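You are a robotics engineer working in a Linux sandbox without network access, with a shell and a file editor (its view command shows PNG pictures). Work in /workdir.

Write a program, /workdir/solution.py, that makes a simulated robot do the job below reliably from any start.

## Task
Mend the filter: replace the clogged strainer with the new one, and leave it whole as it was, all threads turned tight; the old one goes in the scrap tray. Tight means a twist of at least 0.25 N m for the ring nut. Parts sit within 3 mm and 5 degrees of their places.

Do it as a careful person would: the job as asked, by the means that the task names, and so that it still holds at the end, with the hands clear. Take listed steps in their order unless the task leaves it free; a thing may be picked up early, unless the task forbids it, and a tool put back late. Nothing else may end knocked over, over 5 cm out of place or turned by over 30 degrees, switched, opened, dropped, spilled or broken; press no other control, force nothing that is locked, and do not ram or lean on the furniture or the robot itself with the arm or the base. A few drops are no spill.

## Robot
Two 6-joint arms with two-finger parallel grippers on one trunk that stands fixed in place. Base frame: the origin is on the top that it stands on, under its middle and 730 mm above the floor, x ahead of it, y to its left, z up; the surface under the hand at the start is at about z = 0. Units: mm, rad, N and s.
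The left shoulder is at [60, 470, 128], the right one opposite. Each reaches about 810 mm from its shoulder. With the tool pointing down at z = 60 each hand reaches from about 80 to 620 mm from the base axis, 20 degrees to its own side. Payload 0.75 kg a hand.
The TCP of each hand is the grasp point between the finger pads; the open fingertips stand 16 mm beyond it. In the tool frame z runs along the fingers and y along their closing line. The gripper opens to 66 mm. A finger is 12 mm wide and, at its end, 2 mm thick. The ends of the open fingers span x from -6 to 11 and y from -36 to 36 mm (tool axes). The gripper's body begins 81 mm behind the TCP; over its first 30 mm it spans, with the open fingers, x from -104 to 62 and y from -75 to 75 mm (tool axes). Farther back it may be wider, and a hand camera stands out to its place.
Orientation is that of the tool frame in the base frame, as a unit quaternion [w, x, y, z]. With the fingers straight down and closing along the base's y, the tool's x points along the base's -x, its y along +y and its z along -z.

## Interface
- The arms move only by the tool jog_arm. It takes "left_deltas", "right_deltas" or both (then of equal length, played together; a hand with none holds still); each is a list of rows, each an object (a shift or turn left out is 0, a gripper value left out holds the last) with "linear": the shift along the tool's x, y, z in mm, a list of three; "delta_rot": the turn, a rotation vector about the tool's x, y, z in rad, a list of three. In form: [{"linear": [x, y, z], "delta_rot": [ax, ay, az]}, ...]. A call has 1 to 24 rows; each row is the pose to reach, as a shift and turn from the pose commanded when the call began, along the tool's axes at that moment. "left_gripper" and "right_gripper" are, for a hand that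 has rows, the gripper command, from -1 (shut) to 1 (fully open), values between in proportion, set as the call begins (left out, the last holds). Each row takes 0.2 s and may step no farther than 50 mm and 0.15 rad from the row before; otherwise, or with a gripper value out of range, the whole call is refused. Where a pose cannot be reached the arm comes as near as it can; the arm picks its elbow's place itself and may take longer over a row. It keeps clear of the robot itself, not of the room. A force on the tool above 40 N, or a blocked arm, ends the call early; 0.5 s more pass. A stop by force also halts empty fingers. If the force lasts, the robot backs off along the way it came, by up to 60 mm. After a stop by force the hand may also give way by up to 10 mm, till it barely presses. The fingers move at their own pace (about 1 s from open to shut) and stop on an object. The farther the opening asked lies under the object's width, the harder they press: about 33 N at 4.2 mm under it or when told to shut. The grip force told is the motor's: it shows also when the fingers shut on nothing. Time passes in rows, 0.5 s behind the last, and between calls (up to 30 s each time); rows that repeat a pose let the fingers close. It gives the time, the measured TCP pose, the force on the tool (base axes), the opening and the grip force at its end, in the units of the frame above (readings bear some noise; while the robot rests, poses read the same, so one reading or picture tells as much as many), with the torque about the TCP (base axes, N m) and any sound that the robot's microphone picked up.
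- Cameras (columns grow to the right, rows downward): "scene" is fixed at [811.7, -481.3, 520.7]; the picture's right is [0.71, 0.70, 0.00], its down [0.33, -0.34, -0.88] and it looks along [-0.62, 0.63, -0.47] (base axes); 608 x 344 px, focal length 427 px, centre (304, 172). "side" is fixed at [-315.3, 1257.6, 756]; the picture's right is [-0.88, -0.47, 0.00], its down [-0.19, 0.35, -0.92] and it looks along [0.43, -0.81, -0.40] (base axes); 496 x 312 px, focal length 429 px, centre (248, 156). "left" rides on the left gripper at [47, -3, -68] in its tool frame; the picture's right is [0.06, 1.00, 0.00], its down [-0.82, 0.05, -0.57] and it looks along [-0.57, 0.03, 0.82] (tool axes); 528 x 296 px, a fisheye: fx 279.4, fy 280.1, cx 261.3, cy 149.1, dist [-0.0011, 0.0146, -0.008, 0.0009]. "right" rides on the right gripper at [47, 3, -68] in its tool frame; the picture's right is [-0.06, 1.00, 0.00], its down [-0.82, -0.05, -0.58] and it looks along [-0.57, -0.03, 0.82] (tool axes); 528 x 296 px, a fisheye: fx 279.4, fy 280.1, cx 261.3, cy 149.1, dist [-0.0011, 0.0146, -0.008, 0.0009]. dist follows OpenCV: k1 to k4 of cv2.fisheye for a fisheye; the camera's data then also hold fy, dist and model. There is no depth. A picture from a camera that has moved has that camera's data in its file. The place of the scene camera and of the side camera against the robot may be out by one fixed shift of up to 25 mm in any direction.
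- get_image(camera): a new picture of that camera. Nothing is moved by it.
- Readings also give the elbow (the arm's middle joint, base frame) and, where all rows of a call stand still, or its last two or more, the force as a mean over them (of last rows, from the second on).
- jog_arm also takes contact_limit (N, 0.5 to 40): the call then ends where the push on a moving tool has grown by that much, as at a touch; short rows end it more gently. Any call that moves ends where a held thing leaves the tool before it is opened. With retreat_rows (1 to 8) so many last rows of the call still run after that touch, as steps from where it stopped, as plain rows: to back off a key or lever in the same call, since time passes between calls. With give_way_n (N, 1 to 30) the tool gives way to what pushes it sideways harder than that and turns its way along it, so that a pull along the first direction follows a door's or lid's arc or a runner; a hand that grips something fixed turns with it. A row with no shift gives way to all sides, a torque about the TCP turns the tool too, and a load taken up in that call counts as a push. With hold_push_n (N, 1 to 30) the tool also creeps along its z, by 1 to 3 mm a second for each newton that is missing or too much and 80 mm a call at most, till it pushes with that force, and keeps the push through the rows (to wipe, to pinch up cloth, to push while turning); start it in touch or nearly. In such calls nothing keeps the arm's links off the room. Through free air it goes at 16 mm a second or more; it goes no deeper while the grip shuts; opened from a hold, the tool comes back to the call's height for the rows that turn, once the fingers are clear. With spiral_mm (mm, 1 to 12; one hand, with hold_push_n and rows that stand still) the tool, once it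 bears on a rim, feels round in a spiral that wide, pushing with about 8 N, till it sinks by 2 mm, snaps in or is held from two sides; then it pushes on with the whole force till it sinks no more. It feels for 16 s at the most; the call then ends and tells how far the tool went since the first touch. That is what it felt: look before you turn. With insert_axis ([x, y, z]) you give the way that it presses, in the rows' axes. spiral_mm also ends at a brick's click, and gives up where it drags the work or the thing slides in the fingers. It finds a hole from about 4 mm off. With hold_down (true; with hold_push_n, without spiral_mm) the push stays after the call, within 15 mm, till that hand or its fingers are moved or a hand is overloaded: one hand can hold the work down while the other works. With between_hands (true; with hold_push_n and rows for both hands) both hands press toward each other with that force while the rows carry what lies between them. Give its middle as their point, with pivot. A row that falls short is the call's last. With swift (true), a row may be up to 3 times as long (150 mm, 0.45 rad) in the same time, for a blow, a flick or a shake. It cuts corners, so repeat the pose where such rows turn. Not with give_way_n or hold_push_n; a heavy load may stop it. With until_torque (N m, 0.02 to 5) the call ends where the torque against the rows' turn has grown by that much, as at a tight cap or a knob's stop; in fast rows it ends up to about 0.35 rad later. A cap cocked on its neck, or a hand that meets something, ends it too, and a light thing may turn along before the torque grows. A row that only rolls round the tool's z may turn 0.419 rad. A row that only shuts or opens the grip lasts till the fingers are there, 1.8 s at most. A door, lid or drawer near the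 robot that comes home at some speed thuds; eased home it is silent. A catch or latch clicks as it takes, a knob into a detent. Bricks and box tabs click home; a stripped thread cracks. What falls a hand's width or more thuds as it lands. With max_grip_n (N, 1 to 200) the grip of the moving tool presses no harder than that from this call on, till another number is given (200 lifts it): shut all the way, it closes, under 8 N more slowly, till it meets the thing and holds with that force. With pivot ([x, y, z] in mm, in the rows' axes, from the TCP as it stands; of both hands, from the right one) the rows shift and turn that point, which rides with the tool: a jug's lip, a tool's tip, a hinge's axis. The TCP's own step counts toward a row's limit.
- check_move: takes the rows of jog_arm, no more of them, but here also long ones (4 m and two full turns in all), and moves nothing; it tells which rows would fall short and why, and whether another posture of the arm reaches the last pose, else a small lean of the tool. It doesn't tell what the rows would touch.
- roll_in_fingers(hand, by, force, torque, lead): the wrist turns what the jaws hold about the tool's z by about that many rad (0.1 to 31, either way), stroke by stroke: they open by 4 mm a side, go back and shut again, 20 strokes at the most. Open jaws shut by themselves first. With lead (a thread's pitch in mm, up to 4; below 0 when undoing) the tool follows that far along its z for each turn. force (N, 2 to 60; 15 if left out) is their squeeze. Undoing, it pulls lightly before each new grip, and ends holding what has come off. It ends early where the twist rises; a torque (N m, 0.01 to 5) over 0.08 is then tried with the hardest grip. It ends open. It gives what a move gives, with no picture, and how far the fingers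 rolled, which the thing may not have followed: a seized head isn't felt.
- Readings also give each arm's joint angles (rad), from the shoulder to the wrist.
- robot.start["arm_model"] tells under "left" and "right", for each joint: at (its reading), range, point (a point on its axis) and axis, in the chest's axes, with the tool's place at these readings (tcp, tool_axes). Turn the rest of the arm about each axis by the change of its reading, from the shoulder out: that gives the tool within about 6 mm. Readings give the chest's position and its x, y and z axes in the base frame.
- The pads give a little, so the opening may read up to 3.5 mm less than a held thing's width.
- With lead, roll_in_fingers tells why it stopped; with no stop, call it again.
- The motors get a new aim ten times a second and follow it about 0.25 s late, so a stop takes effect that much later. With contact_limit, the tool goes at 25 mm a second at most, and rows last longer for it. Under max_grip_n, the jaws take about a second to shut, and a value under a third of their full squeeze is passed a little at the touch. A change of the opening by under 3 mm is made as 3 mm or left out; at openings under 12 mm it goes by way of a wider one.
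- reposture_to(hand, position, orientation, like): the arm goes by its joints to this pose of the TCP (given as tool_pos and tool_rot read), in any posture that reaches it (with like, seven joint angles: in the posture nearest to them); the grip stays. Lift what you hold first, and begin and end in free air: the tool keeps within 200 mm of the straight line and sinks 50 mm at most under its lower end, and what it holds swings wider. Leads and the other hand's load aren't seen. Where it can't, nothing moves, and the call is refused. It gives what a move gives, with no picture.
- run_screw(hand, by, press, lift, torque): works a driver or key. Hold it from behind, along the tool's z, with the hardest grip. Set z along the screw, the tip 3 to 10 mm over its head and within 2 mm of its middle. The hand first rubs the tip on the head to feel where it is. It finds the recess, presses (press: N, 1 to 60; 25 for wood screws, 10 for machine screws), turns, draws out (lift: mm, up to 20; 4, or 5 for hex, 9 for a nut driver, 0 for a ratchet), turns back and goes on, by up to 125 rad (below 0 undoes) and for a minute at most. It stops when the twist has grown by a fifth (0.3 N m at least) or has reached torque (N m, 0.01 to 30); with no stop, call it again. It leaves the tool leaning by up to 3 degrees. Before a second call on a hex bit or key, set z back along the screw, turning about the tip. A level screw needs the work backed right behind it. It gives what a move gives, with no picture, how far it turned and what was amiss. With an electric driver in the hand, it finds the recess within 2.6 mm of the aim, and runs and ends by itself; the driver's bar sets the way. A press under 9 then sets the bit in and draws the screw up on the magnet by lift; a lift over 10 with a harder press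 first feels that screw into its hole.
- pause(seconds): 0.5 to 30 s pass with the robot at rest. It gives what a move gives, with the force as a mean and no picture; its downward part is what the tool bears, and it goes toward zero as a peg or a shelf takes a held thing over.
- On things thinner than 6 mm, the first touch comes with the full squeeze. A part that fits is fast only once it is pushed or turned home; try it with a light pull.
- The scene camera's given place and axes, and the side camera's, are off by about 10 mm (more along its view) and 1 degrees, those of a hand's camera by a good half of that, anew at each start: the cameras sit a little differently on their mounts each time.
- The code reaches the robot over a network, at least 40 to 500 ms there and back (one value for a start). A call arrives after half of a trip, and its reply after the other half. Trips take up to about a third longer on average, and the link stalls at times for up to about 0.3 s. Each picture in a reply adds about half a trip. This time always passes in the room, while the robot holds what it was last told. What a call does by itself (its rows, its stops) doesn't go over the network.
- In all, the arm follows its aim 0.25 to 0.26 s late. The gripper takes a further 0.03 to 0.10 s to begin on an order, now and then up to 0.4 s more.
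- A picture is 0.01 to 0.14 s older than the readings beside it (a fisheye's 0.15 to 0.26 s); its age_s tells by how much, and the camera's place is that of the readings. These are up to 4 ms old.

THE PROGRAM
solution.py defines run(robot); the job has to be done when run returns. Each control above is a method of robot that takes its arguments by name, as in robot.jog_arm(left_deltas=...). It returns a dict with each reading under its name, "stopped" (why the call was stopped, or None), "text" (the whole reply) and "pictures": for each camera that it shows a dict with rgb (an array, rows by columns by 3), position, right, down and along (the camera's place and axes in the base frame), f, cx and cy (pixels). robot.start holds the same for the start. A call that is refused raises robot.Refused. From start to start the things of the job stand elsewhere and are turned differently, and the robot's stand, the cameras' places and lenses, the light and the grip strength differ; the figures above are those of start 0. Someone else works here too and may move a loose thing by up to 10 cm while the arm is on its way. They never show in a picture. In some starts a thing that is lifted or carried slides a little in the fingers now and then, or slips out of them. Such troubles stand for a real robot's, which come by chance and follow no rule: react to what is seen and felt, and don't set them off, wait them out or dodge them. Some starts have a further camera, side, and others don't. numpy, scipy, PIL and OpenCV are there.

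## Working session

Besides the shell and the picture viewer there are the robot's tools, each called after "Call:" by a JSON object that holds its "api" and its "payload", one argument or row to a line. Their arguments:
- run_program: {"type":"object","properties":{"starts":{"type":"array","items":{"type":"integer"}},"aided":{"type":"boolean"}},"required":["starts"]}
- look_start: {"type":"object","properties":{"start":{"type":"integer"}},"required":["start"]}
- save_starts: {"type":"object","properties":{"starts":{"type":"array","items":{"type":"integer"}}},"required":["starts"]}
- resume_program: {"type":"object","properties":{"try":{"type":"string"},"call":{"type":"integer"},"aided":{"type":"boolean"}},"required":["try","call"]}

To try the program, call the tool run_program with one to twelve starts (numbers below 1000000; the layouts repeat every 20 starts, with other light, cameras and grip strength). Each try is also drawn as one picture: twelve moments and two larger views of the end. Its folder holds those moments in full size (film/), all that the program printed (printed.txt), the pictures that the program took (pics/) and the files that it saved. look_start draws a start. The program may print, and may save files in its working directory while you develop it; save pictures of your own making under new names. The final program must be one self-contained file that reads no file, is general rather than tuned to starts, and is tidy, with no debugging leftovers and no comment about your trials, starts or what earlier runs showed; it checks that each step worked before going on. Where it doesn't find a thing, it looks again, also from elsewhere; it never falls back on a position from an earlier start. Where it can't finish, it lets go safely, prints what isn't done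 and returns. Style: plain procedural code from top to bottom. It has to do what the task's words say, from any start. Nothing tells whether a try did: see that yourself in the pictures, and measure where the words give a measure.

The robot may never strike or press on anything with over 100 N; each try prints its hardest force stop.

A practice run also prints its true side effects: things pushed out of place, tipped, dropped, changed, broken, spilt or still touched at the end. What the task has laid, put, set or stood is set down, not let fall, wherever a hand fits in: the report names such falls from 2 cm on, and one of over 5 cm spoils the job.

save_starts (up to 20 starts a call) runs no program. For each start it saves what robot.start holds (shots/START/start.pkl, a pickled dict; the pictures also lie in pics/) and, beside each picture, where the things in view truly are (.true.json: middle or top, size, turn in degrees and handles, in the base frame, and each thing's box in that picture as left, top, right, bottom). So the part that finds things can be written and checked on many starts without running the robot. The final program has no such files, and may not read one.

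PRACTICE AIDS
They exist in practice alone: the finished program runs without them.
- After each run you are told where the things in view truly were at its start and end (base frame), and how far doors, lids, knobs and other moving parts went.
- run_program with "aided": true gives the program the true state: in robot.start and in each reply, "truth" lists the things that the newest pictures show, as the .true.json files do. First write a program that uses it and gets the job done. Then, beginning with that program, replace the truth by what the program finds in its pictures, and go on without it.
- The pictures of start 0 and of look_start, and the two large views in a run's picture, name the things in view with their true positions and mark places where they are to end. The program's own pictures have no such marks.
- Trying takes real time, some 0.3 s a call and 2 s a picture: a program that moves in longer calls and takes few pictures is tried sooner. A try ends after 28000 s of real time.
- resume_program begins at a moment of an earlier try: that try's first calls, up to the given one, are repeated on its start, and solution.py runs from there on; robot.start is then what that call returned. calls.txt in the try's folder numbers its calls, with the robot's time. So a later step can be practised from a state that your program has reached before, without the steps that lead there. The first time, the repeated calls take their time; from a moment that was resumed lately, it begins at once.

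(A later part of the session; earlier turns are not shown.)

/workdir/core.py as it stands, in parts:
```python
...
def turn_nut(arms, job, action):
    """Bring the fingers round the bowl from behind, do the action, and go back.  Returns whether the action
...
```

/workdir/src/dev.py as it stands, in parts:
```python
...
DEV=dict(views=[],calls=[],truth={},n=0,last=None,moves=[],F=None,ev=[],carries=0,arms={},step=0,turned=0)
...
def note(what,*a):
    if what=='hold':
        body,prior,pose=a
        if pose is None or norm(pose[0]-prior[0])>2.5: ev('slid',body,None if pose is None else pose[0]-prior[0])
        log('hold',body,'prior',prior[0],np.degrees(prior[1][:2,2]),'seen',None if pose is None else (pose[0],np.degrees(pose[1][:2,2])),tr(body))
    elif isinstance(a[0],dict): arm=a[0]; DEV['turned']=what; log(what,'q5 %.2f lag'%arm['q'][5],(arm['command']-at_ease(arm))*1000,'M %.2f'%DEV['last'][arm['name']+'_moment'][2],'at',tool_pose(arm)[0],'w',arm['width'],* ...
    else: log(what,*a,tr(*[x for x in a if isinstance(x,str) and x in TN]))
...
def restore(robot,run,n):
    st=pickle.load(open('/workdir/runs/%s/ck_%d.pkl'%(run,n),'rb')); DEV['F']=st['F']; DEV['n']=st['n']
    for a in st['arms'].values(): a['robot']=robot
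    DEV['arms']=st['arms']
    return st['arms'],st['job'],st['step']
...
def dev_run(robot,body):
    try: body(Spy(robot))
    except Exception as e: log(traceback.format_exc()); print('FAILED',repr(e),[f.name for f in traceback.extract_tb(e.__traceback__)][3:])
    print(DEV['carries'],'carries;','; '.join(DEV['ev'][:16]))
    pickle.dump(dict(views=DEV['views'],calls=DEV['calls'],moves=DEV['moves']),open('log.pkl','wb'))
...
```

```bash
cd /workdir; cat src/d_arm.py
```

```text
# ---------------------------------------------------------------- the arms

SHOULDERS = {'left': np.array([60., 470., 128.]), 'right': np.array([60., -470., 128.])}
UPPER_ARM, FOREARM, HAND = 305.94, 300., 199.7
OPEN = 66.
STIFFNESS = np.array([43., 265., 227., 10.5, 37., 10.4])    # of the joints, N m / rad

# The calibration of an arm: its joints' offsets, a nudge of its camera's mount, a nudge of its base.
JOINTS, MOUNT, BASE = slice(0, 6), slice(6, 12), slice(12, 18)
CALIBRATION_SPREAD = np.r_[.025, .015, .015, .06, .04, .06, [6.] * 3, [.009] * 3, 15, 15, 3, .007, .007, .03]
CALIBRATION_DRIFT = np.r_[[0.] * 12, [.2] * 3, [.0005] * 3]


def forward(name, q):
    waist = turn_z(q[0])
    fore = waist @ turn_y(q[1] + q[2])
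    rot = fore @ turn_z(q[3]) @ turn_y(q[4]) @ turn_z(q[5])
    return SHOULDERS[name] + (waist @ turn_y(q[1]))[:, 2] * UPPER_ARM + fore[:, 2] * FOREARM + rot[:, 2] * HAND, rot


def backward(name, pose):
    """The joint angles for a tool pose; the elbow's is 0 where the arm is straight."""
    wrist = pose[0] - HAND * pose[1][:, 2] - SHOULDERS[name]
    span = min(max(norm(wrist), 10), UPPER_ARM + FOREARM - 1e-3)
    waist, slope = np.arctan2(wrist[1], wrist[0]), np.arctan2(norm(wrist[:2]), wrist[2])
    upper = np.arccos((UPPER_ARM ** 2 + span ** 2 - FOREARM ** 2) / (2 * UPPER_ARM * span))
    fore = np.arccos((FOREARM ** 2 + span ** 2 - UPPER_ARM ** 2) / (2 * FOREARM * span))
    hand = (turn_z(waist) @ turn_y(slope + fore)).T @ pose[1]
    return np.array([waist, slope - upper, upper + fore, np.arctan2(hand[1, 2], hand[0, 2]),
                     np.arctan2(norm(hand[:2, 2]), hand[2, 2]), np.arctan2(hand[2, 1], -hand[2, 0])])


def sag(q):
    """How far each joint hangs beyond its command under the arm's weight."""
    fore = 1.9 * np.sin(q[1] + q[2])
    return np.array([0, 4.4 * np.sin(q[1]) + .84 * np.cos(q[1]) + fore, fore, 0, 0, 0]) / STIFFNESS


def friction(q):
    """How far each joint's command must lead it before it moves."""
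    return np.array([.0023, .0034, .0027, .0015, .0035, .002]) + .55 * abs(sag(q))


def at_ease(arm):
    """The command under which the arm stays where it is and presses on nothing."""
    return arm['q'] - sag(arm['q'])


def forget_calibration(arm):
    arm.update(base=upright(0, 0, 0), calibration=np.zeros(18), covariance=np.diag(CALIBRATION_SPREAD ** 2))


def new_arm(robot, name):
    """The state of an arm.  held maps the part in its fingers to that part's pose in the tool frame."""
    arm = dict(robot=robot, name=name, white=None, held={})
    forget_calibration(arm)
    read(arm, robot.start)
    arm['command'] = at_ease(arm)
    return arm


def read(arm, reply):
    name = arm['name']
    rot = Rotation.from_quat(np.roll(reply[name + '_tool_rot'], -1)).as_matrix()
    arm.update(q=backward(name, (np.array(reply[name + '_tool_pos']), rot)), width=reply[name + '_width'],
               support=reply[name + '_wrist_force'][2])


def base_pose(arm, calibration):
    """The robot's base frame in the job frame."""
    return chain(nudged(upright(0, 0, 0), calibration[BASE]), arm['base'])


def tool_pose(arm, q=None, calibration=None):
    """Where the tool truly is, in the job frame."""
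    calibration = arm['calibration'] if calibration is None else calibration
    return chain(base_pose(arm, calibration), forward(arm['name'], (arm['q'] if q is None else q) + calibration[JOINTS]))


def mount_pose(arm, calibration):
    return nudged(MOUNTS[arm['name']], calibration[MOUNT])


def camera_pose(arm, calibration):
    return chain(tool_pose(arm, calibration=calibration), mount_pose(arm, calibration))


def joints_for(arm, pose):
    calibration = arm['calibration']
    return backward(arm['name'], chain(inverse(base_pose(arm, calibration)), pose)) - calibration[JOINTS]


def shoulder_of(arm):
    return chain(base_pose(arm, arm['calibration']), (SHOULDERS[arm['name']], LEVEL))[0]


def heading_to(arm, point):
    return np.arctan2(*(point - shoulder_of(arm))[1::-1])


def within_limits(q, spare):
    """Whether the joints are inside their ranges by this much; a nearly straight elbow needs more."""
    return (.15 + 5 * spare < q[2] < 2.62 - spare and abs(q[3]) < 1.25 - spare
            and .25 + spare < q[4] < 2.16 - spare and abs(q[5]) < 3.02 - spare)


def reachable(arm, pose, spare=.03):
    return within_limits(joints_for(arm, pose), spare)


def jacobian(arm):
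    here = tool_pose(arm)
    return np.stack([difference(tool_pose(arm, arm['q'] + d), here) for d in np.eye(6) * 1e-6], 1) / 1e-6


def pin_command(arm):
    """Rows are relative to the last command, which is not told; this gives the arm one that is known."""
    arm['command'] = at_ease(arm)
    position, rot = forward(arm['name'], arm['command'])
    read(arm, arm['robot'].reposture_to(hand=arm['name'], position=position.tolist(),
                                        orientation=np.roll(Rotation.from_matrix(rot).as_quat(), 1).tolist()))


def strain(arm):
    """How many mm the command lies from the one at ease; friction alone makes this up to 12."""
    return norm(forward(arm['name'], arm['command'])[0] - forward(arm['name'], at_ease(arm))[0])


def send(arm, commands, opening=None, **options):
    """Run rows that are given as joint commands.  Returns why they were stopped, if they were."""
    name = arm['name']
    if opening is not None:
        options[name + '_gripper'] = float(np.clip(2 * opening / OPEN - 1, -1, 1))
    for first in range(0, len(commands), 24):
        origin, rows = inverse(forward(name, arm['command'])), commands[first:first + 24]
        steps = [chain(origin, forward(name, command)) for command in rows]
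        options[name + '_deltas'] = [dict(linear=shift.tolist(), delta_rot=rotvec(rot).tolist()) for shift, rot in steps]
        reply = arm['robot'].jog_arm(**options)
        read(arm, reply)
        arm['command'] = rows[-1]
        if reply['stopped'] or strain(arm) > 32:
            pin_command(arm)
            return reply['stopped'] or 'it is blocked'
    return None


def follow(arm, path, still=1, **options):
    """Take the joints along a path, each with its command leading by its friction.  In a single step, a joint
    that is already pulled the right way keeps its lead."""
    leads, anchor, commands = (arm['command'] - at_ease(arm)) / friction(arm['q']), arm['q'], []
    for q in path:
        ways = np.sign(q - anchor) * (abs(q - anchor) > .0006)
        anchor = np.where(ways, q, anchor)
        leads = np.where(ways * (leads * ways < .85 if len(path) == 1 else 1), .85 * ways, leads)
        commands.append(q - sag(q) + leads * friction(q))
    stopped = send(arm, commands + commands[-1:] * still, **options)
    if arm['held'] and (arm['width'] < 8 or 'left the tool' in (stopped or '')):
        raise Dropped(f"a part has left the {arm['name']} hand")
    if stopped:
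        raise Trouble(f"the {arm['name']} hand was stopped: {stopped}")


def straight_path(arm, start, goal, pace=25.):
    """Joint angles from the given ones on the straight line to a pose, a row each, slow at both ends."""
    here, end = tool_pose(arm, start), joints_for(arm, goal)
    turning = max(norm(rotvec(goal[1] @ here[1].T)), abs(end[5] - start[5]))
    rows = int(np.ceil(1.6 * max(norm(goal[0] - here[0]) / pace, turning / .12, .1)))
    shares = (1 - np.cos(np.pi * np.arange(1, rows + 1) / rows)) / 2
    return [joints_for(arm, (here[0] + s * (goal[0] - here[0]), tool_pose(arm, start + s * (end - start))[1]))
            for s in shares]


def move(arm, goal, **options):
    if not reachable(arm, goal, .01):
        raise Trouble(f"the {arm['name']} hand cannot reach {goal[0].round()}")
    follow(arm, straight_path(arm, arm['q'], goal), still=2, **options)


def clearance(arm, poses, solids, width=OPEN):
    """The least gap between the solids and the hand, with what it holds, at these poses."""
    points = np.concatenate([hand_points(width)] + [s['corners'][::3] for s in scene_solids(arm['held'])])
    return gap(np.concatenate([points @ rot.T + position for position, rot in poses]), solids)


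def travel(arm, job, goal, **options):
    """Go to a pose, straight or over whatever is in the way."""
    here, solids = tool_pose(arm), scene_solids(job)
    width = max(arm['width'], options.get('opening', 0))
    least = min(18., clearance(arm, [here, goal], solids, width) - 1)
    for height in range(0, 320, 20):
        stops = [raised(pose, height - pose[0][2]) for pose in (here, goal) if height > pose[0][2] + 5] + [goal]
        path = [arm['q']]
        for stop in stops:
            path += straight_path(arm, path[-1], stop)
            path.append(path[-1])
        if (all(within_limits(q, 0) for q in path[3:])
                and clearance(arm, [tool_pose(arm, q) for q in path], solids, width) > least):
            return follow(arm, path[1:], **options)
    raise Trouble(f"the {arm['name']} hand has no clear way to {goal[0].round()}")


def trim(arm, shift):
    """The joint changes for a small shift by waist, shoulder and elbow; the wrist's joints move in jumps."""
    return np.r_[np.linalg.solve(jacobian(arm)[:3, :3], shift), 0, 0, 0]


def settle(arm, position, within=.6, height_within=1.5):
    """Correct the last millimetres, unless something is in the way."""
    stuck = np.zeros(6)
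    for _ in range(10):
        miss = position - tool_pose(arm)[0]
        if norm(miss[:2]) < within and abs(miss[2]) < height_within or strain(arm) > 18:
            return
        change, before = trim(arm, miss), arm['q']
        change *= abs(change) > np.array([within / 1200, height_within / 900, within / 600, 1, 1, 1])
        follow(arm, [before + change + .15 * friction(before) * (stuck * change > 0) * stuck], still=0)
        stuck = np.sign(change) * ((arm['q'] - before) * change < .3 * change ** 2)


def set_fingers(arm, opening):
    send(arm, [at_ease(arm)] * 5, opening)
    return arm['width']


# ---------------------------------------------------------------- looking and calibrating

def update_calibration(arm, pose_of, match):
    """One step of a Kalman filter.  pose_of(calibration) predicts a pose; match(pose, covariance) finds it in
    a picture.  Returns the number and share of agreeing outline points."""
    calibration, covariance = arm['calibration'], arm['covariance']
    predicted = pose_of(calibration)
    slope = np.stack([difference(pose_of(calibration + d), predicted) for d in np.eye(18) * 1e-5], 1) / 1e-5
    doubt = slope @ covariance @ slope.T + spread([.1] * 3, [.001] * 3)
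    pose, information, count, share = match(predicted, doubt)
    if count >= 40 and share > .55:
        gain = covariance @ slope.T @ np.linalg.inv(doubt)
        left = np.linalg.inv(np.linalg.inv(doubt) + information)
        arm['calibration'] = calibration + gain @ difference(pose, predicted)
        arm['covariance'] = covariance - gain @ (doubt - left) @ gain.T
        return True
    return False


def snap(arm):
    picture = arm['robot'].get_image(camera=arm['name'])['pictures'][arm['name']]
    return dict(picture, camera=camera_pose(arm, arm['calibration']))


def calibrate_mount(arm, view):
    found = update_calibration(arm, lambda calibration: mount_pose(arm, calibration),
                               lambda pose, doubt: match_fingers(view, arm['width'], pose, doubt))
    view['camera'] = camera_pose(arm, arm['calibration'])
    return found


def hand_solids(arm, camera):
    """The fingers and what they hold, for a pose of the camera."""
    tool = chain(camera, inverse(mount_pose(arm, arm['calibration'])))
    held = {body: chain(tool, pose) for body, pose in arm['held'].items()}
    return finger_solids(tool, arm['width']) + scene_solids(held)


def look(arm, job, view=None):
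    """Take a picture and correct the arm's calibration by it.  view['placed'] tells whether that worked."""
    view = view or snap(arm)
    world = scene_solids(job)
    white = board_colour(view, world + hand_solids(arm, view['camera']))
    arm['white'] = arm['white'] if white is None else white
    view['planes'] = cv2.GaussianBlur(colour_planes(view['rgb'], arm['white']), (0, 0), .7)
    arm['covariance'] = arm['covariance'] + np.diag(CALIBRATION_DRIFT ** 2)
    view['placed'] = update_calibration(
        arm, lambda calibration: camera_pose(arm, calibration),
        lambda pose, doubt: match_camera(view, world, lambda camera: hand_solids(arm, camera), doubt))
    view['camera'] = camera_pose(arm, arm['calibration'])
    return view
```

```bash
cd /workdir; cat src/e_find.py src/f_carry.py
```

```text
# ---------------------------------------------------------------- finding the things

EYE, SIGHT = np.array([47., 0, -68]), np.array([-.375, 0, .927])  # the camera's clear line of sight, tool frame
LOOKOUTS = [(0, 160), (0, -160), (-90, 0), (90, 40), (-130, 220), (-130, -220), (80, 250), (80, -250), (-220, 0)]


def without(job, body):
    return {name: pose for name, pose in job.items() if name != body}


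def on_filter(pose):
    return norm(pose[0][:2]) < 15 and pose[0][2] > 45


def tilt_of(pose):
    return np.arccos(np.clip(pose[1][2, 2], -1, 1))


def standing(pose):
    return tilt_of(pose) < .37


def by_distance(arms, point):
    return sorted(arms.values(), key=lambda arm: norm(shoulder_of(arm)[:2] - point[:2]))


def gaze_pose(arm, point, distance, lean=.26, swing=0.):
    rot = hand_rot(heading_to(arm, point) + swing, lean)
    return point - rot @ (EYE + distance * SIGHT), rot


def gaze(arm, job, point, distance):
    """Point the camera at a place from about this far; False if the arm cannot."""
    solids = scene_solids(job)
    for farther, lean in grid_of([0, 50, 100], [.15, .3, .45, .6]):
        pose = gaze_pose(arm, point, distance + farther, lean)
        if reachable(arm, pose, .05) and clearance(arm, [pose], solids) > 25:
            travel(arm, job, pose, **({} if arm['held'] else dict(opening=OPEN)))
            return True
    return False


def rest(arm, job):
    point = chain(base_pose(arm, arm['calibration']), upright(*SHOULDERS[arm['name']] * (4, .8, 2)))[0]
    if norm(tool_pose(arm)[0] - point) > 40:
        travel(arm, job, (point, hand_rot(heading_to(arm, point))))


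def bring_in(arms, arm, job):
    """Make room for this arm."""
    for other in arms.values():
        if other is not arm:
            rest(other, job)


def find_filter(arm, job):
    """Place the robot's base in the job frame, from one arm's first picture of the filter."""
    for aim in ((330, 0, 50), (280, 80, 50), (350, -90, 50), (400, 80, 50)):
        arm['base'] = upright(0, 0, 0)
        move(arm, gaze_pose(arm, np.array(aim, float), 370), opening=OPEN)
        view = snap(arm)
        calibrate_mount(arm, view)
        frame, arm['white'] = guess_job(view)
        arm['base'] = inverse(frame)
        arm['covariance'][BASE, BASE] = np.diag(CALIBRATION_SPREAD[BASE] * (4, 4, 1, 1, 1, 3)) ** 2
        view['camera'] = camera_pose(arm, arm['calibration'])
        if look(arm, job, view)['placed']:
            return
    raise Trouble('the filter was not found')


def calibrate(arm, job):
    """Look at the filter from several sides, with the fingers at two openings, until two pictures have fitted."""
    fitted = 0
    for distance, swing, opening in ((330, 0, OPEN), (250, .4, 36), (290, -.4, OPEN), (330, .2, 46), (260, 0, OPEN)):
        travel(arm, job, gaze_pose(arm, 50 * UP, distance, .3, swing), opening=opening)
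        view = snap(arm)
        fitted += calibrate_mount(arm, view) & look(arm, job, view)['placed']
        if fitted == 2:
            return
    raise Trouble(f"the {arm['name']} hand's pictures do not fit the filter")


def doubt_about(pose):
    """On the filter a part may sit high or askew; elsewhere it may be shifted and turned."""
    return spread((1, 1, 4), (.03, .03, 0)) if on_filter(pose) else spread((5, 5, 1.5), (0, 0, .15))


def spot(arm, job, body, view, anywhere=False):
    """Find a thing in a picture, near its noted pose or anywhere, and note the pose at which it is."""
    others = scene_solids(without(job, body)) + hand_solids(arm, view['camera'])
    guesses = search_body(view, body, others) if anywhere else [job[body]]
    if anywhere and body in SEATS and not (body == 'new' and on_filter(job['old'])):
        guesses += [upright(0, 0, SEATS[body] + high) for high in (0, 7, 14)]
    pose = match_body(view, body, guesses, doubt_about, others)
    if pose is not None:
        job[body] = pose
    return pose is not None


def find(arms, job, body, near):
    """Look for a thing place by place, beginning near a point, and make sure of it by a closer look."""
    places = [near[:2]] + sorted(LOOKOUTS, key=lambda place: norm(place - near[:2]))
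    for choice in (0, -1):
        for place in places:
            arm = next((arm for arm in arms.values() if arm['held']), by_distance(arms, place)[choice])
            bring_in(arms, arm, job)
            if (gaze(arm, job, np.r_[place, 40.], 300) and spot(arm, job, body, look(arm, job), True)
                    and gaze(arm, job, job[body][0] + 20 * job[body][1][:, 2], 220)
                    and spot(arm, job, body, look(arm, job), True)):
                return
    raise Trouble(f'the {NAMES[body]} was not found')


def survey(arms, job):
    left, right = arms['left'], arms['right']
    for arm in arms.values():
        forget_calibration(arm)
        pin_command(arm)
    rest(right, dict(board=upright(0, 0, 0)))
    find_filter(left, job)
    right['base'] = base_pose(left, left['calibration'])
    calibrate(left, job)
    rest(left, job)
    calibrate(right, job)
    find(arms, job, 'tray', np.array([0, -160]))
    find(arms, job, 'new', np.array([0, 160]))


# ---------------------------------------------------------------- taking and setting down

PINCH = np.array([2., 0, 10])   # the point between the pads that goes on a part's axis
PARTS = ('bowl', 'cap', 'old', 'new')                # from the filter's top down
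LIFTS = dict(bowl=97, cap=28, old=40, new=40)        # how far each must rise to come clear
OPENINGS = dict(bowl=OPEN, cap=50, old=54, new=54)
LEANS = np.radians(np.r_[10:55:5, 5:-55:-5])
SWINGS = [0] + [side * swing for swing in (.3, .6, .9, 1.3, 1.8, 2.3, 2.7) for side in (1, -1)]


def pinch_on(body, pose):
    """The height on a part at which it is gripped, and its width there.  An overturned cap is taken by its disc."""
    return dict(bowl=(47, 43), cap=(21, 16) if pose[1][2, 2] > 0 else (10, 32), old=(38, 30), new=(38, 30))[body]


def hanging(body, pose):
    """The pose of a part that is held but not yet lifted: the ring nut sinks onto the bowl's flange."""
    sunk = 0 if body != 'bowl' else SEATS['bowl'] - NUT_TIGHT_Z if on_filter(pose) else 10 if standing(pose) else 3
    return chain(pose, upright(0, 0, -sunk))


def hold_at(height, lean):
    """The pose in the tool frame of a part that is gripped at this height and this lean to its axis."""
    rot = hand_rot(0, lean).T
    return PINCH - rot[:, 2] * height, rot


def grasp_pose(body, pose, hold):
    """The tool pose at which a part so held rests at this pose."""
    return chain(hanging(body, pose), inverse(hold))


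def centred(hold):
    """The nearest hold that two pads allow."""
    return hold[0] * (1, 0, 1), turn_y(np.arctan2(hold[1][0, 2], hold[1][2, 2]))


def spins(arm, pose):
    """A round part's pose, turned about its own axis in the ways that keep the fingers closing level."""
    foot, axis = pose[0], pose[1][:, 2]
    if abs(axis[2]) > .93:
        return [(foot, turn_z(heading_to(arm, foot) + swing) @ turn_y(np.pi * (axis[2] < 0))) for swing in SWINGS]
    rot = turn_z(np.arctan2(axis[1], axis[0])) @ turn_y(tilt_of(pose))
    return [(foot, rot), (foot, rot @ turn_z(np.pi))]


def viewpoint(pose, distance):
    """A tool pose drawn back so that what was between the fingers stays in view."""
    return chain(pose, upright(.3 * distance, 0, -distance))


def roomy_spin(arm, job, body, hold, pose, spare=.03):
    """A spin of a part's pose at which the arm has room to come, hold it, and go; None if there is none."""
    lift = LIFTS[body]
    floors = scene_solids(dict(board=job['board']))
    solids = scene_solids({name: other for name, other in without(job, body).items()
                           if name != 'board' and not (on_filter(pose) and on_filter(other))})
    best, most = None, 2
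    for spin in spins(arm, pose):
        grasp = grasp_pose(body, spin, hold)
        poses = [grasp, raised(grasp, lift), backed(grasp, lift), viewpoint(grasp, lift + 20)]
        if all(reachable(arm, p, spare) for p in poses) and clearance(dict(arm, held={}), poses, floors) > 1.5:
            room = clearance(dict(arm, held={}), poses, solids, OPENINGS[body])
            if room > 15:
                return spin
            if room > most:
                best, most = spin, room + 3
    return best


def places_for(arms, job, body, aim):
    """The poses, best first, for a part with this aim: 'filter', 'tray', or a way to rest on the board.
    A lying part is laid near a shoulder and pointing away from it, where the wrist can turn it up farthest."""
    if aim == 'filter':
        return [upright(0, 0, SEATS[body])]
    if aim == 'tray':
        return [upright(*job['tray'][0][:2], BOARD_Z + 4)]
    solids = scene_solids(without(without(job, body), 'board'))
    feet = grid_of(np.arange(-140, 101, 40.), np.arange(-240, 241, 40.), [BOARD_Z])
    rooms = np.array([gap(foot[None] + 5 * UP, solids) for foot in feet])
    if aim == STANDING:
        shoulder = shoulder_of(by_distance(arms, np.zeros(2))[0])
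        worth = np.minimum(rooms, 80) - .05 * norm(feet) - .04 * norm(feet - shoulder)
        return [(feet[k], LEVEL) for k in np.argsort(-worth) if rooms[k] > 45]
    tilt, height = aim
    ways = np.array([(foot - shoulder_of(by_distance(arms, foot)[0])) * (1, 1, 0) for foot in feet])
    return [(feet[k] + height * UP - 30 * unit(ways[k]), turn_z(np.arctan2(ways[k, 1], ways[k, 0])) @ turn_y(tilt))
            for k in np.argsort(norm(ways)) if rooms[k] > 60 and norm(ways[k]) < 345]


def arrived(job, body, aim):
    foot, rot = job[body]
    if aim == 'filter':
        return norm(foot - SEATS[body] * UP) < 3 and rot[2, 2] > .997
    return (abs(chain(inverse(job['tray']), (foot + 27 * rot[:, 2], rot))[0] - 25 * UP) < (48, 38, 12)).all()


def choose_grip(arms, job, body, aim):
    """The arm and the hold with the least lean that can take a part to its aim; None if there are none."""
    pose, places = job[body], places_for(arms, job, body, aim)
    ends = [pose[0]] + [foot for foot, _ in places[:1]]
    tilts = [0] if standing(pose) else [side * tilt_of(pose) for side in SIDES]
    for lean in LEANS[:6] if aim in ('filter', 'tray') else LEANS:
        for arm in sorted(arms.values(), key=lambda a: max(norm((shoulder_of(a) - end)[:2]) for end in ends)):
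            for hold in (hold_at(pinch_on(body, pose)[0], lean + tilt) for tilt in tilts):
                if all(any(roomy_spin(arm, job, body, hold, p, .07) for p in poses) for poses in ([pose], places)):
                    return arm, hold
    return None


def creep(arm, line, distance, push):
    """Move up or down the plumb line of a pose in short steps, to this distance above the pose, or until the hand
    has fallen behind by push mm (by less at the pose itself) or meets a firm force.  Returns the height reached."""
    height, lead = tool_pose(arm)[0][2] - line[0][2], 0.
    way = np.sign(distance - height)
    while way * (distance - height) > 1 and lead < (4.4 if way < 0 and height < 2.5 else push):
        step = 3. if height < 22 or lead else 6.
        follow(arm, [joints_for(arm, raised(line, height + way * step))], still=0)
        before, height = height, tool_pose(arm)[0][2] - line[0][2]
        lead = lead + step - way * (height - before) if way * (height - before) < step / 2 else 0.
        if -way * arm['support'] > 12 + push or strain(arm) > 26:
            break
    return height


def release(arm, opening):
    """Take the push off, then open the fingers."""
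    send(arm, [at_ease(arm)])
    arm['held'] = {}
    set_fingers(arm, opening)


def check_hold(arm, job, body):
    """Look how a part lies in the fingers: it can slide along the pads and swing about their closing line."""
    view = look(arm, job)
    tool = tool_pose(arm)
    axes = np.kron(np.eye(2), tool[1])
    doubt = axes @ spread((3, .4, 3), (.005, .05, .005), PINCH - arm['held'][body][0]) @ axes.T
    guesses = [raised(chain(tool, arm['held'][body]), -slid) for slid in (0, 5, 11, 18)]
    pose = match_body(view, body, guesses, lambda _: doubt, scene_solids(job) + finger_solids(tool, arm['width']))
    note('hold', body, guesses[0], pose)
    if pose is not None:
        arm['held'][body] = centred(chain(inverse(tool), pose))
    return view


def approach(arm, job, body, hold):
    """Bring the open fingers round a part, looking at it on the way.  False if it is not where it was."""
    lift, seen = LIFTS[body], False
    for distance in (lift + 20, .7 * lift):
        spin = roomy_spin(arm, job, body, hold, job[body])
        if spin is None:
            return False
        travel(arm, job, viewpoint(grasp_pose(body, spin, hold), distance), opening=OPENINGS[body])
        seen = spot(arm, job, body, look(arm, job)) or seen and on_filter(job[body])
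        if not seen and not on_filter(job[body]):
            return False
    if not seen:
        return False
    spin = max(spins(arm, job[body]), key=lambda other: np.trace(other[1] @ spin[1].T))
    grasp, before = grasp_pose(body, spin, hold), job[body][0]
    move(arm, backed(grasp, 6))
    settle(arm, grasp[0])
    spot(arm, job, body, look(arm, job))
    settle(arm, grasp[0] + job[body][0] - before, 1.)
    return True


def pick(arm, job, body, hold):
    """Grip a part and lift it clear.  False if it is not where it was, or the fingers missed it."""
    width, lift = pinch_on(body, job[body])[1], LIFTS[body]
    if not approach(arm, job, body, hold):
        return False
    if abs(set_fingers(arm, 0) - width + 1.4) > 3.5:
        release(arm, OPENINGS[body])
        move(arm, backed(tool_pose(arm), lift))
        return False
    pose, line = job.pop(body), tool_pose(arm)
    arm['held'] = {body: centred(chain(inverse(line), hanging(body, pose)))}
    clear = lift - 8 if on_filter(pose) else 12
    if creep(arm, line, clear, 18) < clear - 2:
        creep(arm, line, 0, 5)
        release(arm, OPENINGS[body])
        job[body] = pose
        raise Trouble(f'the {NAMES[body]} does not come off')
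    move(arm, raised(line, lift))
    check_hold(arm, job, body)
    slid = hanging(body, pose)[0][2] - chain(line, arm['held'][body])[0][2]
    if slid > 3:
        move(arm, raised(line, lift + slid))
    return True


def lower(arm, job, body, spin):
    """Bring the held part down to a pose and let go, if it bears there.  If it meets something, lift it again."""
    lift = LIFTS[body]
    goal = grasp_pose(body, spin, arm['held'][body])
    clear, within = (lift - 8, .6) if on_filter(spin) else (12, 3.)
    move(arm, raised(goal, clear + 4))
    settle(arm, goal[0] + (goal[1] - tool_pose(arm)[1]) @ arm['held'][body][0] + clear * UP, within, 3.)
    height = creep(arm, goal, -10, 9)
    note('put', body, height)
    if height > (3 if on_filter(spin) else 8):
        creep(arm, goal, clear, 18)
        return False
    release(arm, OPENINGS[body])
    job[body] = spin
    move(arm, backed(goal, lift))
    move(arm, viewpoint(goal, lift + 20))
    return True


def put(arms, arm, job, body, aim):
    """Stand the held part at its aim or, if that fails three times, on the board."""
    for aim in (aim, aim, aim, STANDING, STANDING):
        places = places_for(arms, job, body, aim)
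        spin = next(filter(None, (roomy_spin(arm, job, body, arm['held'][body], p) for p in places)), None)
        if spin is None:
            continue
        travel(arm, job, raised(grasp_pose(body, spin, arm['held'][body]), LIFTS[body]))
        view = check_hold(arm, job, body)
        if aim == 'tray' and not spot(arm, job, 'tray', view):
            find(arms, job, 'tray', job['tray'][0])
        elif lower(arm, job, body, spin):
            return
    raise Trouble(f'the {NAMES[body]} could not be set down')


def recover(arms, arm, job, body):
    """After a part has slipped out, find it again, and also what it may have hit."""
    below = on_floor(chain(tool_pose(arm), arm['held'].pop(body))[0][None], scene_solids(job))[0]
    if reachable(arm, raised(tool_pose(arm), 40)):
        move(arm, raised(tool_pose(arm), 40))
    find(arms, job, body, below)
    foot, rot = job[body]
    if body == 'new' and not standing(job[body]) and norm(foot + 55 * rot[:, 2] - below) < norm(foot - below):
        job[body] = chain(job[body], (55 * UP, turn_y(np.pi)))  # its ends look alike; it fell away from its foot
    for other in stack(job)[:1] + [name for name in PARTS if not on_filter(job[name])]:
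        if other != body and norm((job[other][0] - below)[:2]) < 80:
            find(arms, job, other, job[other][0])


def carry(arms, job, body, aim):
    """One try at taking a part to its aim.  Afterwards the job's poses tell where it is seen to be."""
    for aim in [aim] + [way for way in RESTS[body] if way[0] < tilt_of(job[body]) + .4]:
        choice = choose_grip(arms, job, body, aim)
        if choice:
            break
    else:
        raise Trouble(f'no arm can take the {NAMES[body]} where it lies')
    arm, hold = choice
    bring_in(arms, arm, job)
    try:
        if pick(arm, job, body, hold):
            put(arms, arm, job, body, aim)
            if spot(arm, job, body, look(arm, job)):
                return
        find(arms, job, body, job[body][0])
    except Dropped:
        recover(arms, arm, job, body)


def stack(job):
    """The parts on the filter, from the top down."""
    return [body for body in PARTS if on_filter(job[body])]


def next_carry(job):
    """The part to take next and its aim, or None if all are where they belong."""
    for body, aim in (('old', 'tray'), ('new', 'filter'), ('cap', 'filter'), ('bowl', 'filter')):
        if not arrived(job, body, aim):
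            above = [other for other in stack(job) if PARTS.index(other) < PARTS.index(body)]
            if above and (aim == 'filter' or on_filter(job[body])):
                return above[0], STANDING
            return body, aim if standing(job[body]) else STANDING
    return None


def exchange(arms, job):
    """Take off bowl and cap, scrap the clogged strainer, and fit the new one, the cap and the bowl."""
    for _ in range(14):
        if next_carry(job) is None:
            return
        carry(arms, job, *next_carry(job))
    raise Trouble('the parts do not get where they belong')
```

```bash
cd /workdir; cat src/g_nut.py src/h_run.py src/dev.py x9.py x10.py x11.py ed.py
```

```text
# ---------------------------------------------------------------- the ring nut

STROKE = 2.6        # the wrist rolls between minus and plus this
NUT_GRIP_Z = 85.    # the tool's height at the nut; much lower, the hand would rub on the bowl
NUT_CLEAR_Z = 110.  # here the fingertips are over the nut and cannot catch on it
TIGHT = .55         # N m at the wrist's motor, of which its own friction takes about .1


def beside_nut(arm):
    """The tool pose behind the bowl from which the nut is seen."""
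    rot = hand_rot(heading_to(arm, np.zeros(3)))
    return 122 * UP + 70 * rot[:, 0], rot


def over_nut(arm, height):
    """The tool pose on the filter's axis at this height, rolled as the hand is now."""
    return height * UP, hand_rot(np.arctan2(*-tool_pose(arm)[1][1::-1, 0]))


def go_beside_nut(arms, arm, job):
    bring_in(arms, arm, job)
    travel(arm, job, beside_nut(arm), opening=OPEN)


def nut_height(arms, arm, job):
    go_beside_nut(arms, arm, job)
    if not spot(arm, job, 'bowl', look(arm, job)):
        find(arms, job, 'bowl', np.zeros(2))
        go_beside_nut(arms, arm, job)
    if not on_filter(job['bowl']):
        raise Trouble('the ring nut is not on the filter')
    return job['bowl'][0][2]


def roll(arm, to, rate, **options):
    """Roll the wrist to an angle.  Returns why it was stopped, if it was."""
    change = np.r_[np.zeros(5), to - arm['command'][5]]
    rows = int(np.ceil(abs(change[5]) / rate))
    return send(arm, [arm['command'] + change * k / rows for k in range(1, rows + 1)], **options)


def let_go_of_nut(arm):
    release(arm, OPEN)
    move(arm, over_nut(arm, NUT_CLEAR_Z))


def grip_nut(arm, angle):
    """From over the nut, roll the open fingers to an angle, lower them round the nut and shut them."""
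    roll(arm, angle, .4)
    for _ in range(3):
        settle(arm, (NUT_CLEAR_Z - 4) * UP, 1.2, 6.)
        move(arm, over_nut(arm, NUT_GRIP_Z + 2))
        settle(arm, NUT_GRIP_Z * UP, 1., 1.6)
        if tool_pose(arm)[0][2] < NUT_GRIP_Z + 4 and abs(set_fingers(arm, 0) - 56) < 3:
            return
        let_go_of_nut(arm)
    raise Trouble('the fingers do not get round the ring nut')


def twist(arm):
    """The torque with which the wrist turns the nut."""
    return STIFFNESS[5] * (arm['command'][5] - arm['q'][5])


def screw_off(arm, job):
    """Turn the nut back by half a turn more than its height asks for."""
    rise = max(SEATS['bowl'] - job['bowl'][0][2], 0) + PITCH / 2
    for _ in np.arange(0, rise, PITCH * STROKE / np.pi):
        grip_nut(arm, STROKE)
        stopped = roll(arm, -STROKE, .3)
        note('unscrewed', arm)
        let_go_of_nut(arm)
        if stopped:
            return False
    job['bowl'] = upright(0, 0, SEATS['bowl'])
    return True


def screw_on(arm, job):
    """Turn the nut down under a light push, in ever shorter steps as it nears its seat.  True once it is tight."""
    turned = max(SEATS['bowl'] - job['bowl'][0][2], 0) / PITCH * 2 * np.pi
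    job['bowl'] = upright(0, 0, NUT_TIGHT_Z + 2)
    while True:
        grip_nut(arm, -STROKE)
        send(arm, [at_ease(arm) + friction(arm['q']) * (0, 1.5, 1.5, 0, 0, 0)])
        while arm['command'][5] < STROKE:
            step = .04 if twist(arm) > .25 else .13 if turned > 13 else .87
            stopped = roll(arm, arm['command'][5] + step, .2, **(dict(until_torque=.4) if step > .2 else {}))
            turned += step
            note('in %.2f' % turned, arm)
            if stopped or twist(arm) > TIGHT or turned > 40:
                return twist(arm) > TIGHT
        let_go_of_nut(arm)


def turn_nut(arms, job, action):
    """Bring the fingers round the bowl from behind, do the action, and go back.  Returns whether the action
    worked and the height at which the nut is then seen."""
    arm = by_distance(arms, np.zeros(2))[0]
    nut_height(arms, arm, job)
    move(arm, over_nut(arm, 118))
    settle(arm, 118 * UP, 1.5, 4.)
    look(arm, job)
    try:
        worked = action(arm, job)
    finally:
        let_go_of_nut(arm)
        roll(arm, 0, .4)
        move(arm, (118 * UP, beside_nut(arm)[1]))
        move(arm, beside_nut(arm))
    return worked, nut_height(arms, arm, job)


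def unscrew(arms, job):
    for _ in range(3):
        worked, height = turn_nut(arms, job, screw_off)
        if worked and height > SEATS['bowl'] - 1.5:
            return
    raise Trouble('the ring nut does not come loose')


def tighten(arms, job):
    """Screw the nut on until it is both tight and seen on its seat; if it jams on the way, begin again."""
    for _ in range(3):
        worked, height = turn_nut(arms, job, screw_on)
        if worked and height < NUT_TIGHT_Z + 2:
            return
        unscrew(arms, job)
    raise Trouble('the ring nut does not draw tight')


# ---------------------------------------------------------------- the job

STEPS = [('find the parts', survey), ('unscrew the ring nut', unscrew),
         ('put the clogged strainer in the scrap tray and refit the filter with the new one', exchange),
         ('tighten the ring nut', tighten)]


def new_job():
    """The poses of the things in the job frame; those of the tray and the new strainer are added when found."""
    return dict(board=upright(0, 0, 0), head=upright(0, 0, 0), leaflet=upright(0, 0, 0), bowl=upright(0, 0, NUT_TIGHT_Z),
                cap=upright(0, 0, SEATS['cap']), old=upright(0, 0, SEATS['old']))


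def withdraw(arms, arm, job):
    """Set down what a hand still holds, open it and take it clear."""
    for body in list(arm['held']):
        try:
            put(arms, arm, job, body, STANDING)
        except Trouble:
            if arm['width'] > 8:
                creep(arm, raised(tool_pose(arm), -250), 0, 6)
            release(arm, OPEN)
    if arm['width'] < OPEN - 3:
        release(arm, OPEN)
    rest(arm, job)


def run(robot):
    arms, job, steps = {name: new_arm(robot, name) for name in SHOULDERS}, new_job(), list(STEPS)
    for _ in range(4):
        try:
            while steps:
                steps[0][1](arms, job)
                steps.pop(0)
        except (Trouble, robot.Refused) as trouble:
            print(f'Could not {steps[0][0]}: {trouble}')
        for arm in arms.values():
            try:
                withdraw(arms, arm, job)
            except (Trouble, robot.Refused) as trouble:
                print(f"The {arm['name']} hand is not clear: {trouble}")
        if not steps:
            return
    print('Not done:', '; '.join(what for what, _ in steps))


# ---------------------------------------------------------------- DEV
import pickle, os, traceback, copy, time
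np.set_printoptions(suppress=True,linewidth=200,precision=1,floatmode='fixed')
DEV=dict(views=[],calls=[],truth={},n=0,last=None,moves=[],F=None,ev=[],carries=0,arms={},step=0,turned=0)
LOG=open('log.txt','w')
def log(*a): print('#%d'%DEV['n'],*a,file=LOG,flush=True)
def keep_truth(t):
    for o in t or []:
        if 'centre' in o:
            was=DEV['truth'].get(o['name']); body=next((k for k,v in TN.items() if v==o['name']),o['name'])
            if was and body!='glass' and norm(np.subtract(was['centre'],o['centre']))>12 and was['centre'][2]<60 and o['centre'][2]<60 and not was.get('held') and not any(body in a['held'] for a in DEV['arms'].values()):
                ev('MOVED',body,np.array(was['centre'][:2])-DEV['F'][:2],np.array(o['centre'][:2])-DEV['F'][:2],'since',was['n'])
            DEV['truth'][o['name']]=dict(o,n=DEV['n'],held=any(body in a['held'] for a in DEV['arms'].values()))
class Spy:
    def __init__(s,r):
        s.r=r; s.start=r.start; s.Refused=r.Refused; keep_truth(r.start.get('truth'))
        if DEV['F'] is None and 'filter head' in DEV['truth']: DEV['F']=np.array(DEV['truth']['filter head']['centre'])*[1,1,0]
    def __getattr__(s,k):
        def f(**kw):
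            try: out=getattr(s.r,k)(**kw)
            except s.r.Refused as e:
                DEV['n']+=1; log('REFUSED',k,e); raise
            DEV['n']+=1; keep_truth(out.get('truth'))
            if 'clock' in out: DEV['last']=out
            DEV['calls'].append((k,{a:b for a,b in kw.items() if 'deltas' not in a},{a:b for a,b in out.items() if a not in('pictures','text')}))
            extra=[l for l in out['text'].split('\n') if l.strip() and not l.startswith(('left_','right_','left joints','right joints','clock','chest','taken','head','stops so far')) and not (k=='get_image' and l.startswith(('left','right')))]
            if extra or out.get('stopped'): log(k,'>>',extra,out.get('stopped'))
            return out
        return f
TN=dict(bowl='ring nut',glass='filter bowl',cap='swirl cap',old='clogged strainer',new='strainer',tray='scrap tray',head='filter head')
TH=dict(bowl=10.4,glass=42,cap=12,old=27.5,new=27.5,tray=14,head=48.5)
def tr(*names):
    out=[]
    for n in names:
        o=DEV['truth'].get(TN[n])
        if o and DEV['F'] is not None: out.append('%s%s y%d t%d%s'%(n,np.array(o['centre'])-DEV['F']-[0,0,TH[n]],o['yaw'],o['tilt'],'' if o['n']==DEV['n'] else '(old)'))
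    return ' '.join(out)
def bare(arm): return copy.deepcopy({k:x for k,x in arm.items() if k!='robot'})
_look=look
def look(arm,job,view=None):
    before=tool_pose(arm); v=_look(arm,job,view)
    DEV['views'].append(dict(view={k:x for k,x in v.items() if k!='planes'},arm=bare(arm),job=dict(job),n=DEV['n'],truth=dict(DEV['truth']),F=DEV['F']))
    d=difference(tool_pose(arm),before)
    log('look',len(DEV['views'])-1,arm['name'][0],v['placed'],'at',tool_pose(arm)[0],'corr',d[:3],np.degrees(d[3:]))
    return v
_spot=spot
def spot(arm,job,body,view,*a,**k):
    r=_spot(arm,job,body,view,*a,**k); log('spot',body,r,job[body][0] if body in job else None,tr(body)); return r
_follow=follow
def follow(arm,path,*a,**k):
    q0=arm['q'].copy(); c0=arm['command'].copy(); goal=tool_pose(arm,path[-1])
    try: _follow(arm,path,*a,**k)
    finally:
        DEV['moves'].append(dict(name=arm['name'],q0=q0,c0=c0,q=arm['q'].copy(),c=arm['command'].copy(),path=np.array(path),n=DEV['n'],held=list(arm['held']),k=k,F=DEV['last'][arm['name']+'_wrist_force']))
        d=difference(tool_pose(arm),goal)
        log('  mv',arm['name'][0],len(path),'at',tool_pose(arm)[0],'miss',d[:3],'%.1f'%np.degrees(norm(d[3:])),'w',arm['width'],'Fz',DEV['last'][arm['name']+'_wrist_force'][2],tr(*arm['held']))
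def note(what,*a):
    if what=='hold':
        body,prior,pose=a
        if pose is None or norm(pose[0]-prior[0])>2.5: ev('slid',body,None if pose is None else pose[0]-prior[0])
        log('hold',body,'prior',prior[0],np.degrees(prior[1][:2,2]),'seen',None if pose is None else (pose[0],np.degrees(pose[1][:2,2])),tr(body))
    elif isinstance(a[0],dict): arm=a[0]; DEV['turned']=what; log(what,'q5 %.2f lag'%arm['q'][5],(arm['command']-at_ease(arm))*1000,'M %.2f'%DEV['last'][arm['name']+'_moment'][2],'at',tool_pose(arm)[0],'w',arm['width'],*a[1:],tr('bowl','glass'))
    else: log(what,*a,tr(*[x for x in a if isinstance(x,str) and x in TN]))
def ev(*a): DEV['ev'].append('#%d '%DEV['n']+' '.join(map(str,a))); log('EVENT',*a)
def checkpoint(k,arms,job):
    pickle.dump(dict(arms={n:bare(a) for n,a in arms.items()},job=job,F=DEV['F'],n=DEV['n'],step=k),open('ck_%d.pkl'%DEV['n'],'wb')); log('checkpoint',k)
def restore(robot,run,n):
    st=pickle.load(open('/workdir/runs/%s/ck_%d.pkl'%(run,n),'rb')); DEV['F']=st['F']; DEV['n']=st['n']
    for a in st['arms'].values(): a['robot']=robot
    DEV['arms']=st['arms']
    return st['arms'],st['job'],st['step']
_carry,_recover,_lower,_find,_pick,_screw_on,_nut_height=carry,recover,lower,find,pick,screw_on,nut_height
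def carry(arms,job,body,aim):
    checkpoint(2,arms,job); log('CARRY',body,aim); DEV['carries']+=1; return _carry(arms,job,body,aim)
def recover(arms,arm,job,body):
    ev('DROP',body,'from',chain(tool_pose(arm),arm['held'][body])[0].round()); 
    try: _recover(arms,arm,job,body)
    finally: ev('->',tr(body))
def lower(arm,job,body,spin):
    r=_lower(arm,job,body,spin)
    if not r: ev('blocked',body)
    return r
def pick(arm,job,body,hold):
    log('pick',arm['name'],body,'lean %.0f'%np.degrees(np.arctan2(-hold[1][0,2],-hold[1][2,2]))); r=_pick(arm,job,body,hold)
    if not r: ev('nopick',body)
    return r
def find(arms,job,body,near):
    log('find',body,near); n=len(DEV['views']); _find(arms,job,body,near)
    if DEV['step']: ev('found',body,len(DEV['views'])-n)
def screw_on(arm,job):
    r=_screw_on(arm,job); ev('tight',r,'%.2f M%.2f'%(twist(arm),DEV['last'][arm['name']+'_moment'][2]),DEV['turned']); return r
def nut_height(*a):
    r=_nut_height(*a); log('nut_height',r,tr('bowl')); return r
def wrap(k,step):
    def f(arms,job):
        DEV['arms']=arms; DEV['step']=k; checkpoint(k,arms,job); log('STEP',k)
        try: step(arms,job)
        except Exception: log(traceback.format_exc()); raise
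    return f
STEPS[:]=[(w,wrap(k,f)) for k,(w,f) in enumerate(STEPS)]
real_run=run
def go_on(robot,arms,job,step):
    for _,f in STEPS[step:]: f(arms,job)
    for arm in arms.values(): withdraw(arms,arm,job)
def dev_run(robot,body):
    try: body(Spy(robot))
    except Exception as e: log(traceback.format_exc()); print('FAILED',repr(e),[f.name for f in traceback.extract_tb(e.__traceback__)][3:])
    print(DEV['carries'],'carries;','; '.join(DEV['ev'][:16]))
    pickle.dump(dict(views=DEV['views'],calls=DEV['calls'],moves=DEV['moves']),open('log.pkl','wb'))
def knock(arms,job,body,tilt,swing,xy,up=6):
    arm,hold=_choose(arms,job,body); bring_in(arms,arm,job); assert pick(arm,job,body,hold)
    places=sorted([p[0] for p in places_for(arms,job,body,STANDING)],key=lambda p:norm(p[:2]-xy))
    for foot in places:
        spin=(foot+(up+dict(bowl=33,cap=12,new=11,old=11)[body])*UP,turn_z(heading_to(arm,foot)+swing)@turn_y(tilt)); g=chain(spin,inverse(arm['held'][body]))
        if reachable(arm,g,.05) and reachable(arm,raised(g,60),.05) and clearance(arm,[g],scene_solids(without(job,'board')))>24: break
    travel(arm,job,chain(spin,inverse(arm['held'][body]))); set_fingers(arm,OPEN); send(arm,[arm['command']]*6)
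    recover(arms,arm,job,body); ev('seen',job[body][0]+job[body][1][:,2]*TH[body]-TH[body]*UP,np.degrees(np.arccos(job[body][1][2,2])).round())
def _choose(arms,job,body): return choose_grip(arms,job,body,STANDING)
def erect(arms,job,body):
    for _ in range(5):
        if standing(job[body]): break
        carry(arms,job,body,STANDING); ev('now',np.degrees(tilt_of(job[body])).round(),tr(body))
    ev('end',tr(body))
def run(robot): dev_run(robot,real_run)
def test(robot):
    arms,job,step=restore(robot,'016_start74',194); DEV['step']=2
    for body,tilt,swing,xy,up in (('bowl',.85,0.3,(-120,160),6),('cap',.7,-.3,(-100,200),6),('cap',.6,.5,(-100,200),70)):
        try:
            knock(arms,job,body,tilt,swing,xy,up); checkpoint(2,arms,job); erect(arms,job,body)
        except Trouble as t: ev('TROUBLE',t); log(traceback.format_exc()); break
        print('; '.join(DEV['ev'])); DEV['ev']=[]
def run(robot): dev_run(robot,test)
def test(robot):
    L=pickle.load(open('/workdir/runs/022_start67/log.pkl','rb'))
    m=[m for m in L['moves'] if m['n']==32][0]
    arms,job,step=restore(robot,'022_start67',23); arm=arms['left']
    read(arm,robot.start); arm['command']=m['c']
    def show(t): print(t,(arm['command']-arm['q'])*1e3,tool_pose(arm)[0],DEV['last']['left_wrist_force'],DEV['last']['left_moment'][2])
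    roll(arm,2.6,.4); show('rolled')
    send(arm,[arm['command']]*2); show('still')
    send(arm,[arm['command']]*2); show('still')
    roll(arm,0,.2); show('back')
    send(arm,[arm['command']+np.array([0,-.02*k,0,0,0,0]) for k in (1,2,3,3)]); show('up')
def run(robot): dev_run(robot,test)
def edit(p,*pairs):
    s=open(p).read()
    for a,b in pairs:
        assert s.count(a)==1,a
        s=s.replace(a,b)
    open(p,'w').write(s)
```

```bash
cd /workdir; ls runs | tr '\n' ' '; echo; ls runs/025_start70; grep -n "checkpoint\|STEP\|EVENT" runs/025_start70/log.txt; cat runs/025_start70/printed.txt; df -h . | tail -1
```

```text
002_start0 003_start0 003_start4 004_start1 005_start0 006_start0 007_start0 008_start0 009_start0 010_start0 011_start0 012_start21 012_start23 012_start31 012_start34 012_start38 012_start44 013_start0 014_start0 015_start41 015_start43 015_start51 015_start54 015_start55 015_start58 016_start74 016_start75 016_start78 017_start74 018_start74 019_start74 020_start74 021_start62 021_start63 021_start65 021_start66 021_start67 021_start75 022_start64 022_start67 022_start68 022_start69 022_start70 022_start71 022_start72 022_start73 022_start76 022_start77 022_start79 023_start67 024_start67 025_start67 025_start70 025_start71 
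calls.txt
ck_0.pkl
ck_137.pkl
ck_174.pkl
ck_214.pkl
ck_23.pkl
ck_256.pkl
ck_292.pkl
ck_338.pkl
ck_84.pkl
film
film.png
log.pkl
log.txt
pics
printed.txt
solution.py
1:#0 checkpoint 0
2:#0 STEP 0
30:#23 checkpoint 1
31:#23 STEP 1
74:#84 checkpoint 2
75:#84 STEP 2
76:#84 checkpoint 2
136:#137 checkpoint 2
180:#174 checkpoint 2
227:#214 checkpoint 2
276:#256 checkpoint 2
319:#292 checkpoint 2
372:#338 checkpoint 3
373:#338 STEP 3
472:#452 EVENT tight True 0.57 M0.59 in 20.37
6 carries; #452 tight True 0.57 M0.59 in 20.37
/dev/vda        252G  3.1G   79G   4% /
```

```bash
cd /workdir; cat > build.sh <<'E'
#!/bin/bash
cd /workdir
if [ -n "$1" ]; then cat src/[a-z]_*.py src/dev.py "$1" > solution.py; else cat src/[a-z]_*.py | grep -v '^ *note(' > solution.py; fi
cat src/[a-z]_*.py | grep -v '^ *note(' > core.py
python3 -m py_compile solution.py
E
cat > x12.py <<'E'
TIGHT=1.5
def test(robot):
    arms,job,step=restore(robot,'025_start70',338); DEV['step']=3
    print(turn_nut(arms,job,screw_on))
def run(robot): dev_run(robot,test)
E
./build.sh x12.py
```

```text
(no output)
```

Call:
{"api": "resume_program", "payload": {
  "try": "025_start70",
  "call": 338,
  "aided": true
}}

```text
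start 70: the program ran to its end; ended at 680 s after 172 calls; force stops 0; side effects: filter head tipped; filter head was pushed out of place; filter bowl is still touched; filter head does not stay where it was left; picture: runs/026_start70/film.png
truly, at the start (base frame, mm): strainer middle [198.0, 169.0, 40.0], turned -135.0 degrees; swirl cap middle [275.0, 20.0, 132.0], turned -90.0 degrees; filter bowl middle [275.0, 20.0, 109.0], turned -90.0 degrees; ring nut middle [275.0, 20.0, 67.0], turned -90.0 degrees; clogged strainer middle [275.0, 20.0, 101.0], turned -90.0 degrees; scrap tray top [315.0, -195.0, 16.0], turned -90.0 degrees; scrap tray middle [315.0, -195.0, 26.0], turned -90.0 degrees; filter head middle [275.0, 20.0, 49.0], turned -90.0 degrees; leaflet middle [537.0, 20.0, 133.0], turned -90.0 degrees; water filter job board middle [255.0, 20.0, 10.0], turned -90.0 degrees
truly, at the end (base frame, mm): strainer middle [220.0, 88.0, 130.0], turned -139.0 degrees; swirl cap middle [218.0, 113.0, 149.0], turned -139.0 degrees; filter bowl middle [220.0, 93.0, 136.0], turned -83.0 degrees; ring nut middle [224.0, 62.0, 109.0], turned -121.0 degrees; clogged strainer middle [307.0, -183.0, 44.0], turned -110.0 degrees; scrap tray top [306.0, -184.0, 16.0], turned -90.0 degrees; filter head middle [226.0, 48.0, 97.0], turned -83.0 degrees; water filter job board middle [245.0, 31.0, 10.0], turned -90.0 degrees; leaflet middle [537.0, 20.0, 133.0], turned -90.0 degrees; scrap tray middle [306.0, -184.0, 26.0], turned -90.0 degrees
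FAILED Trouble('the left hand was stopped: it is blocked') ['move', 'follow', 'follow']
0 carries; #478 MOVED head [-10.0  11.0] [-28.0 -27.0] since 477
```

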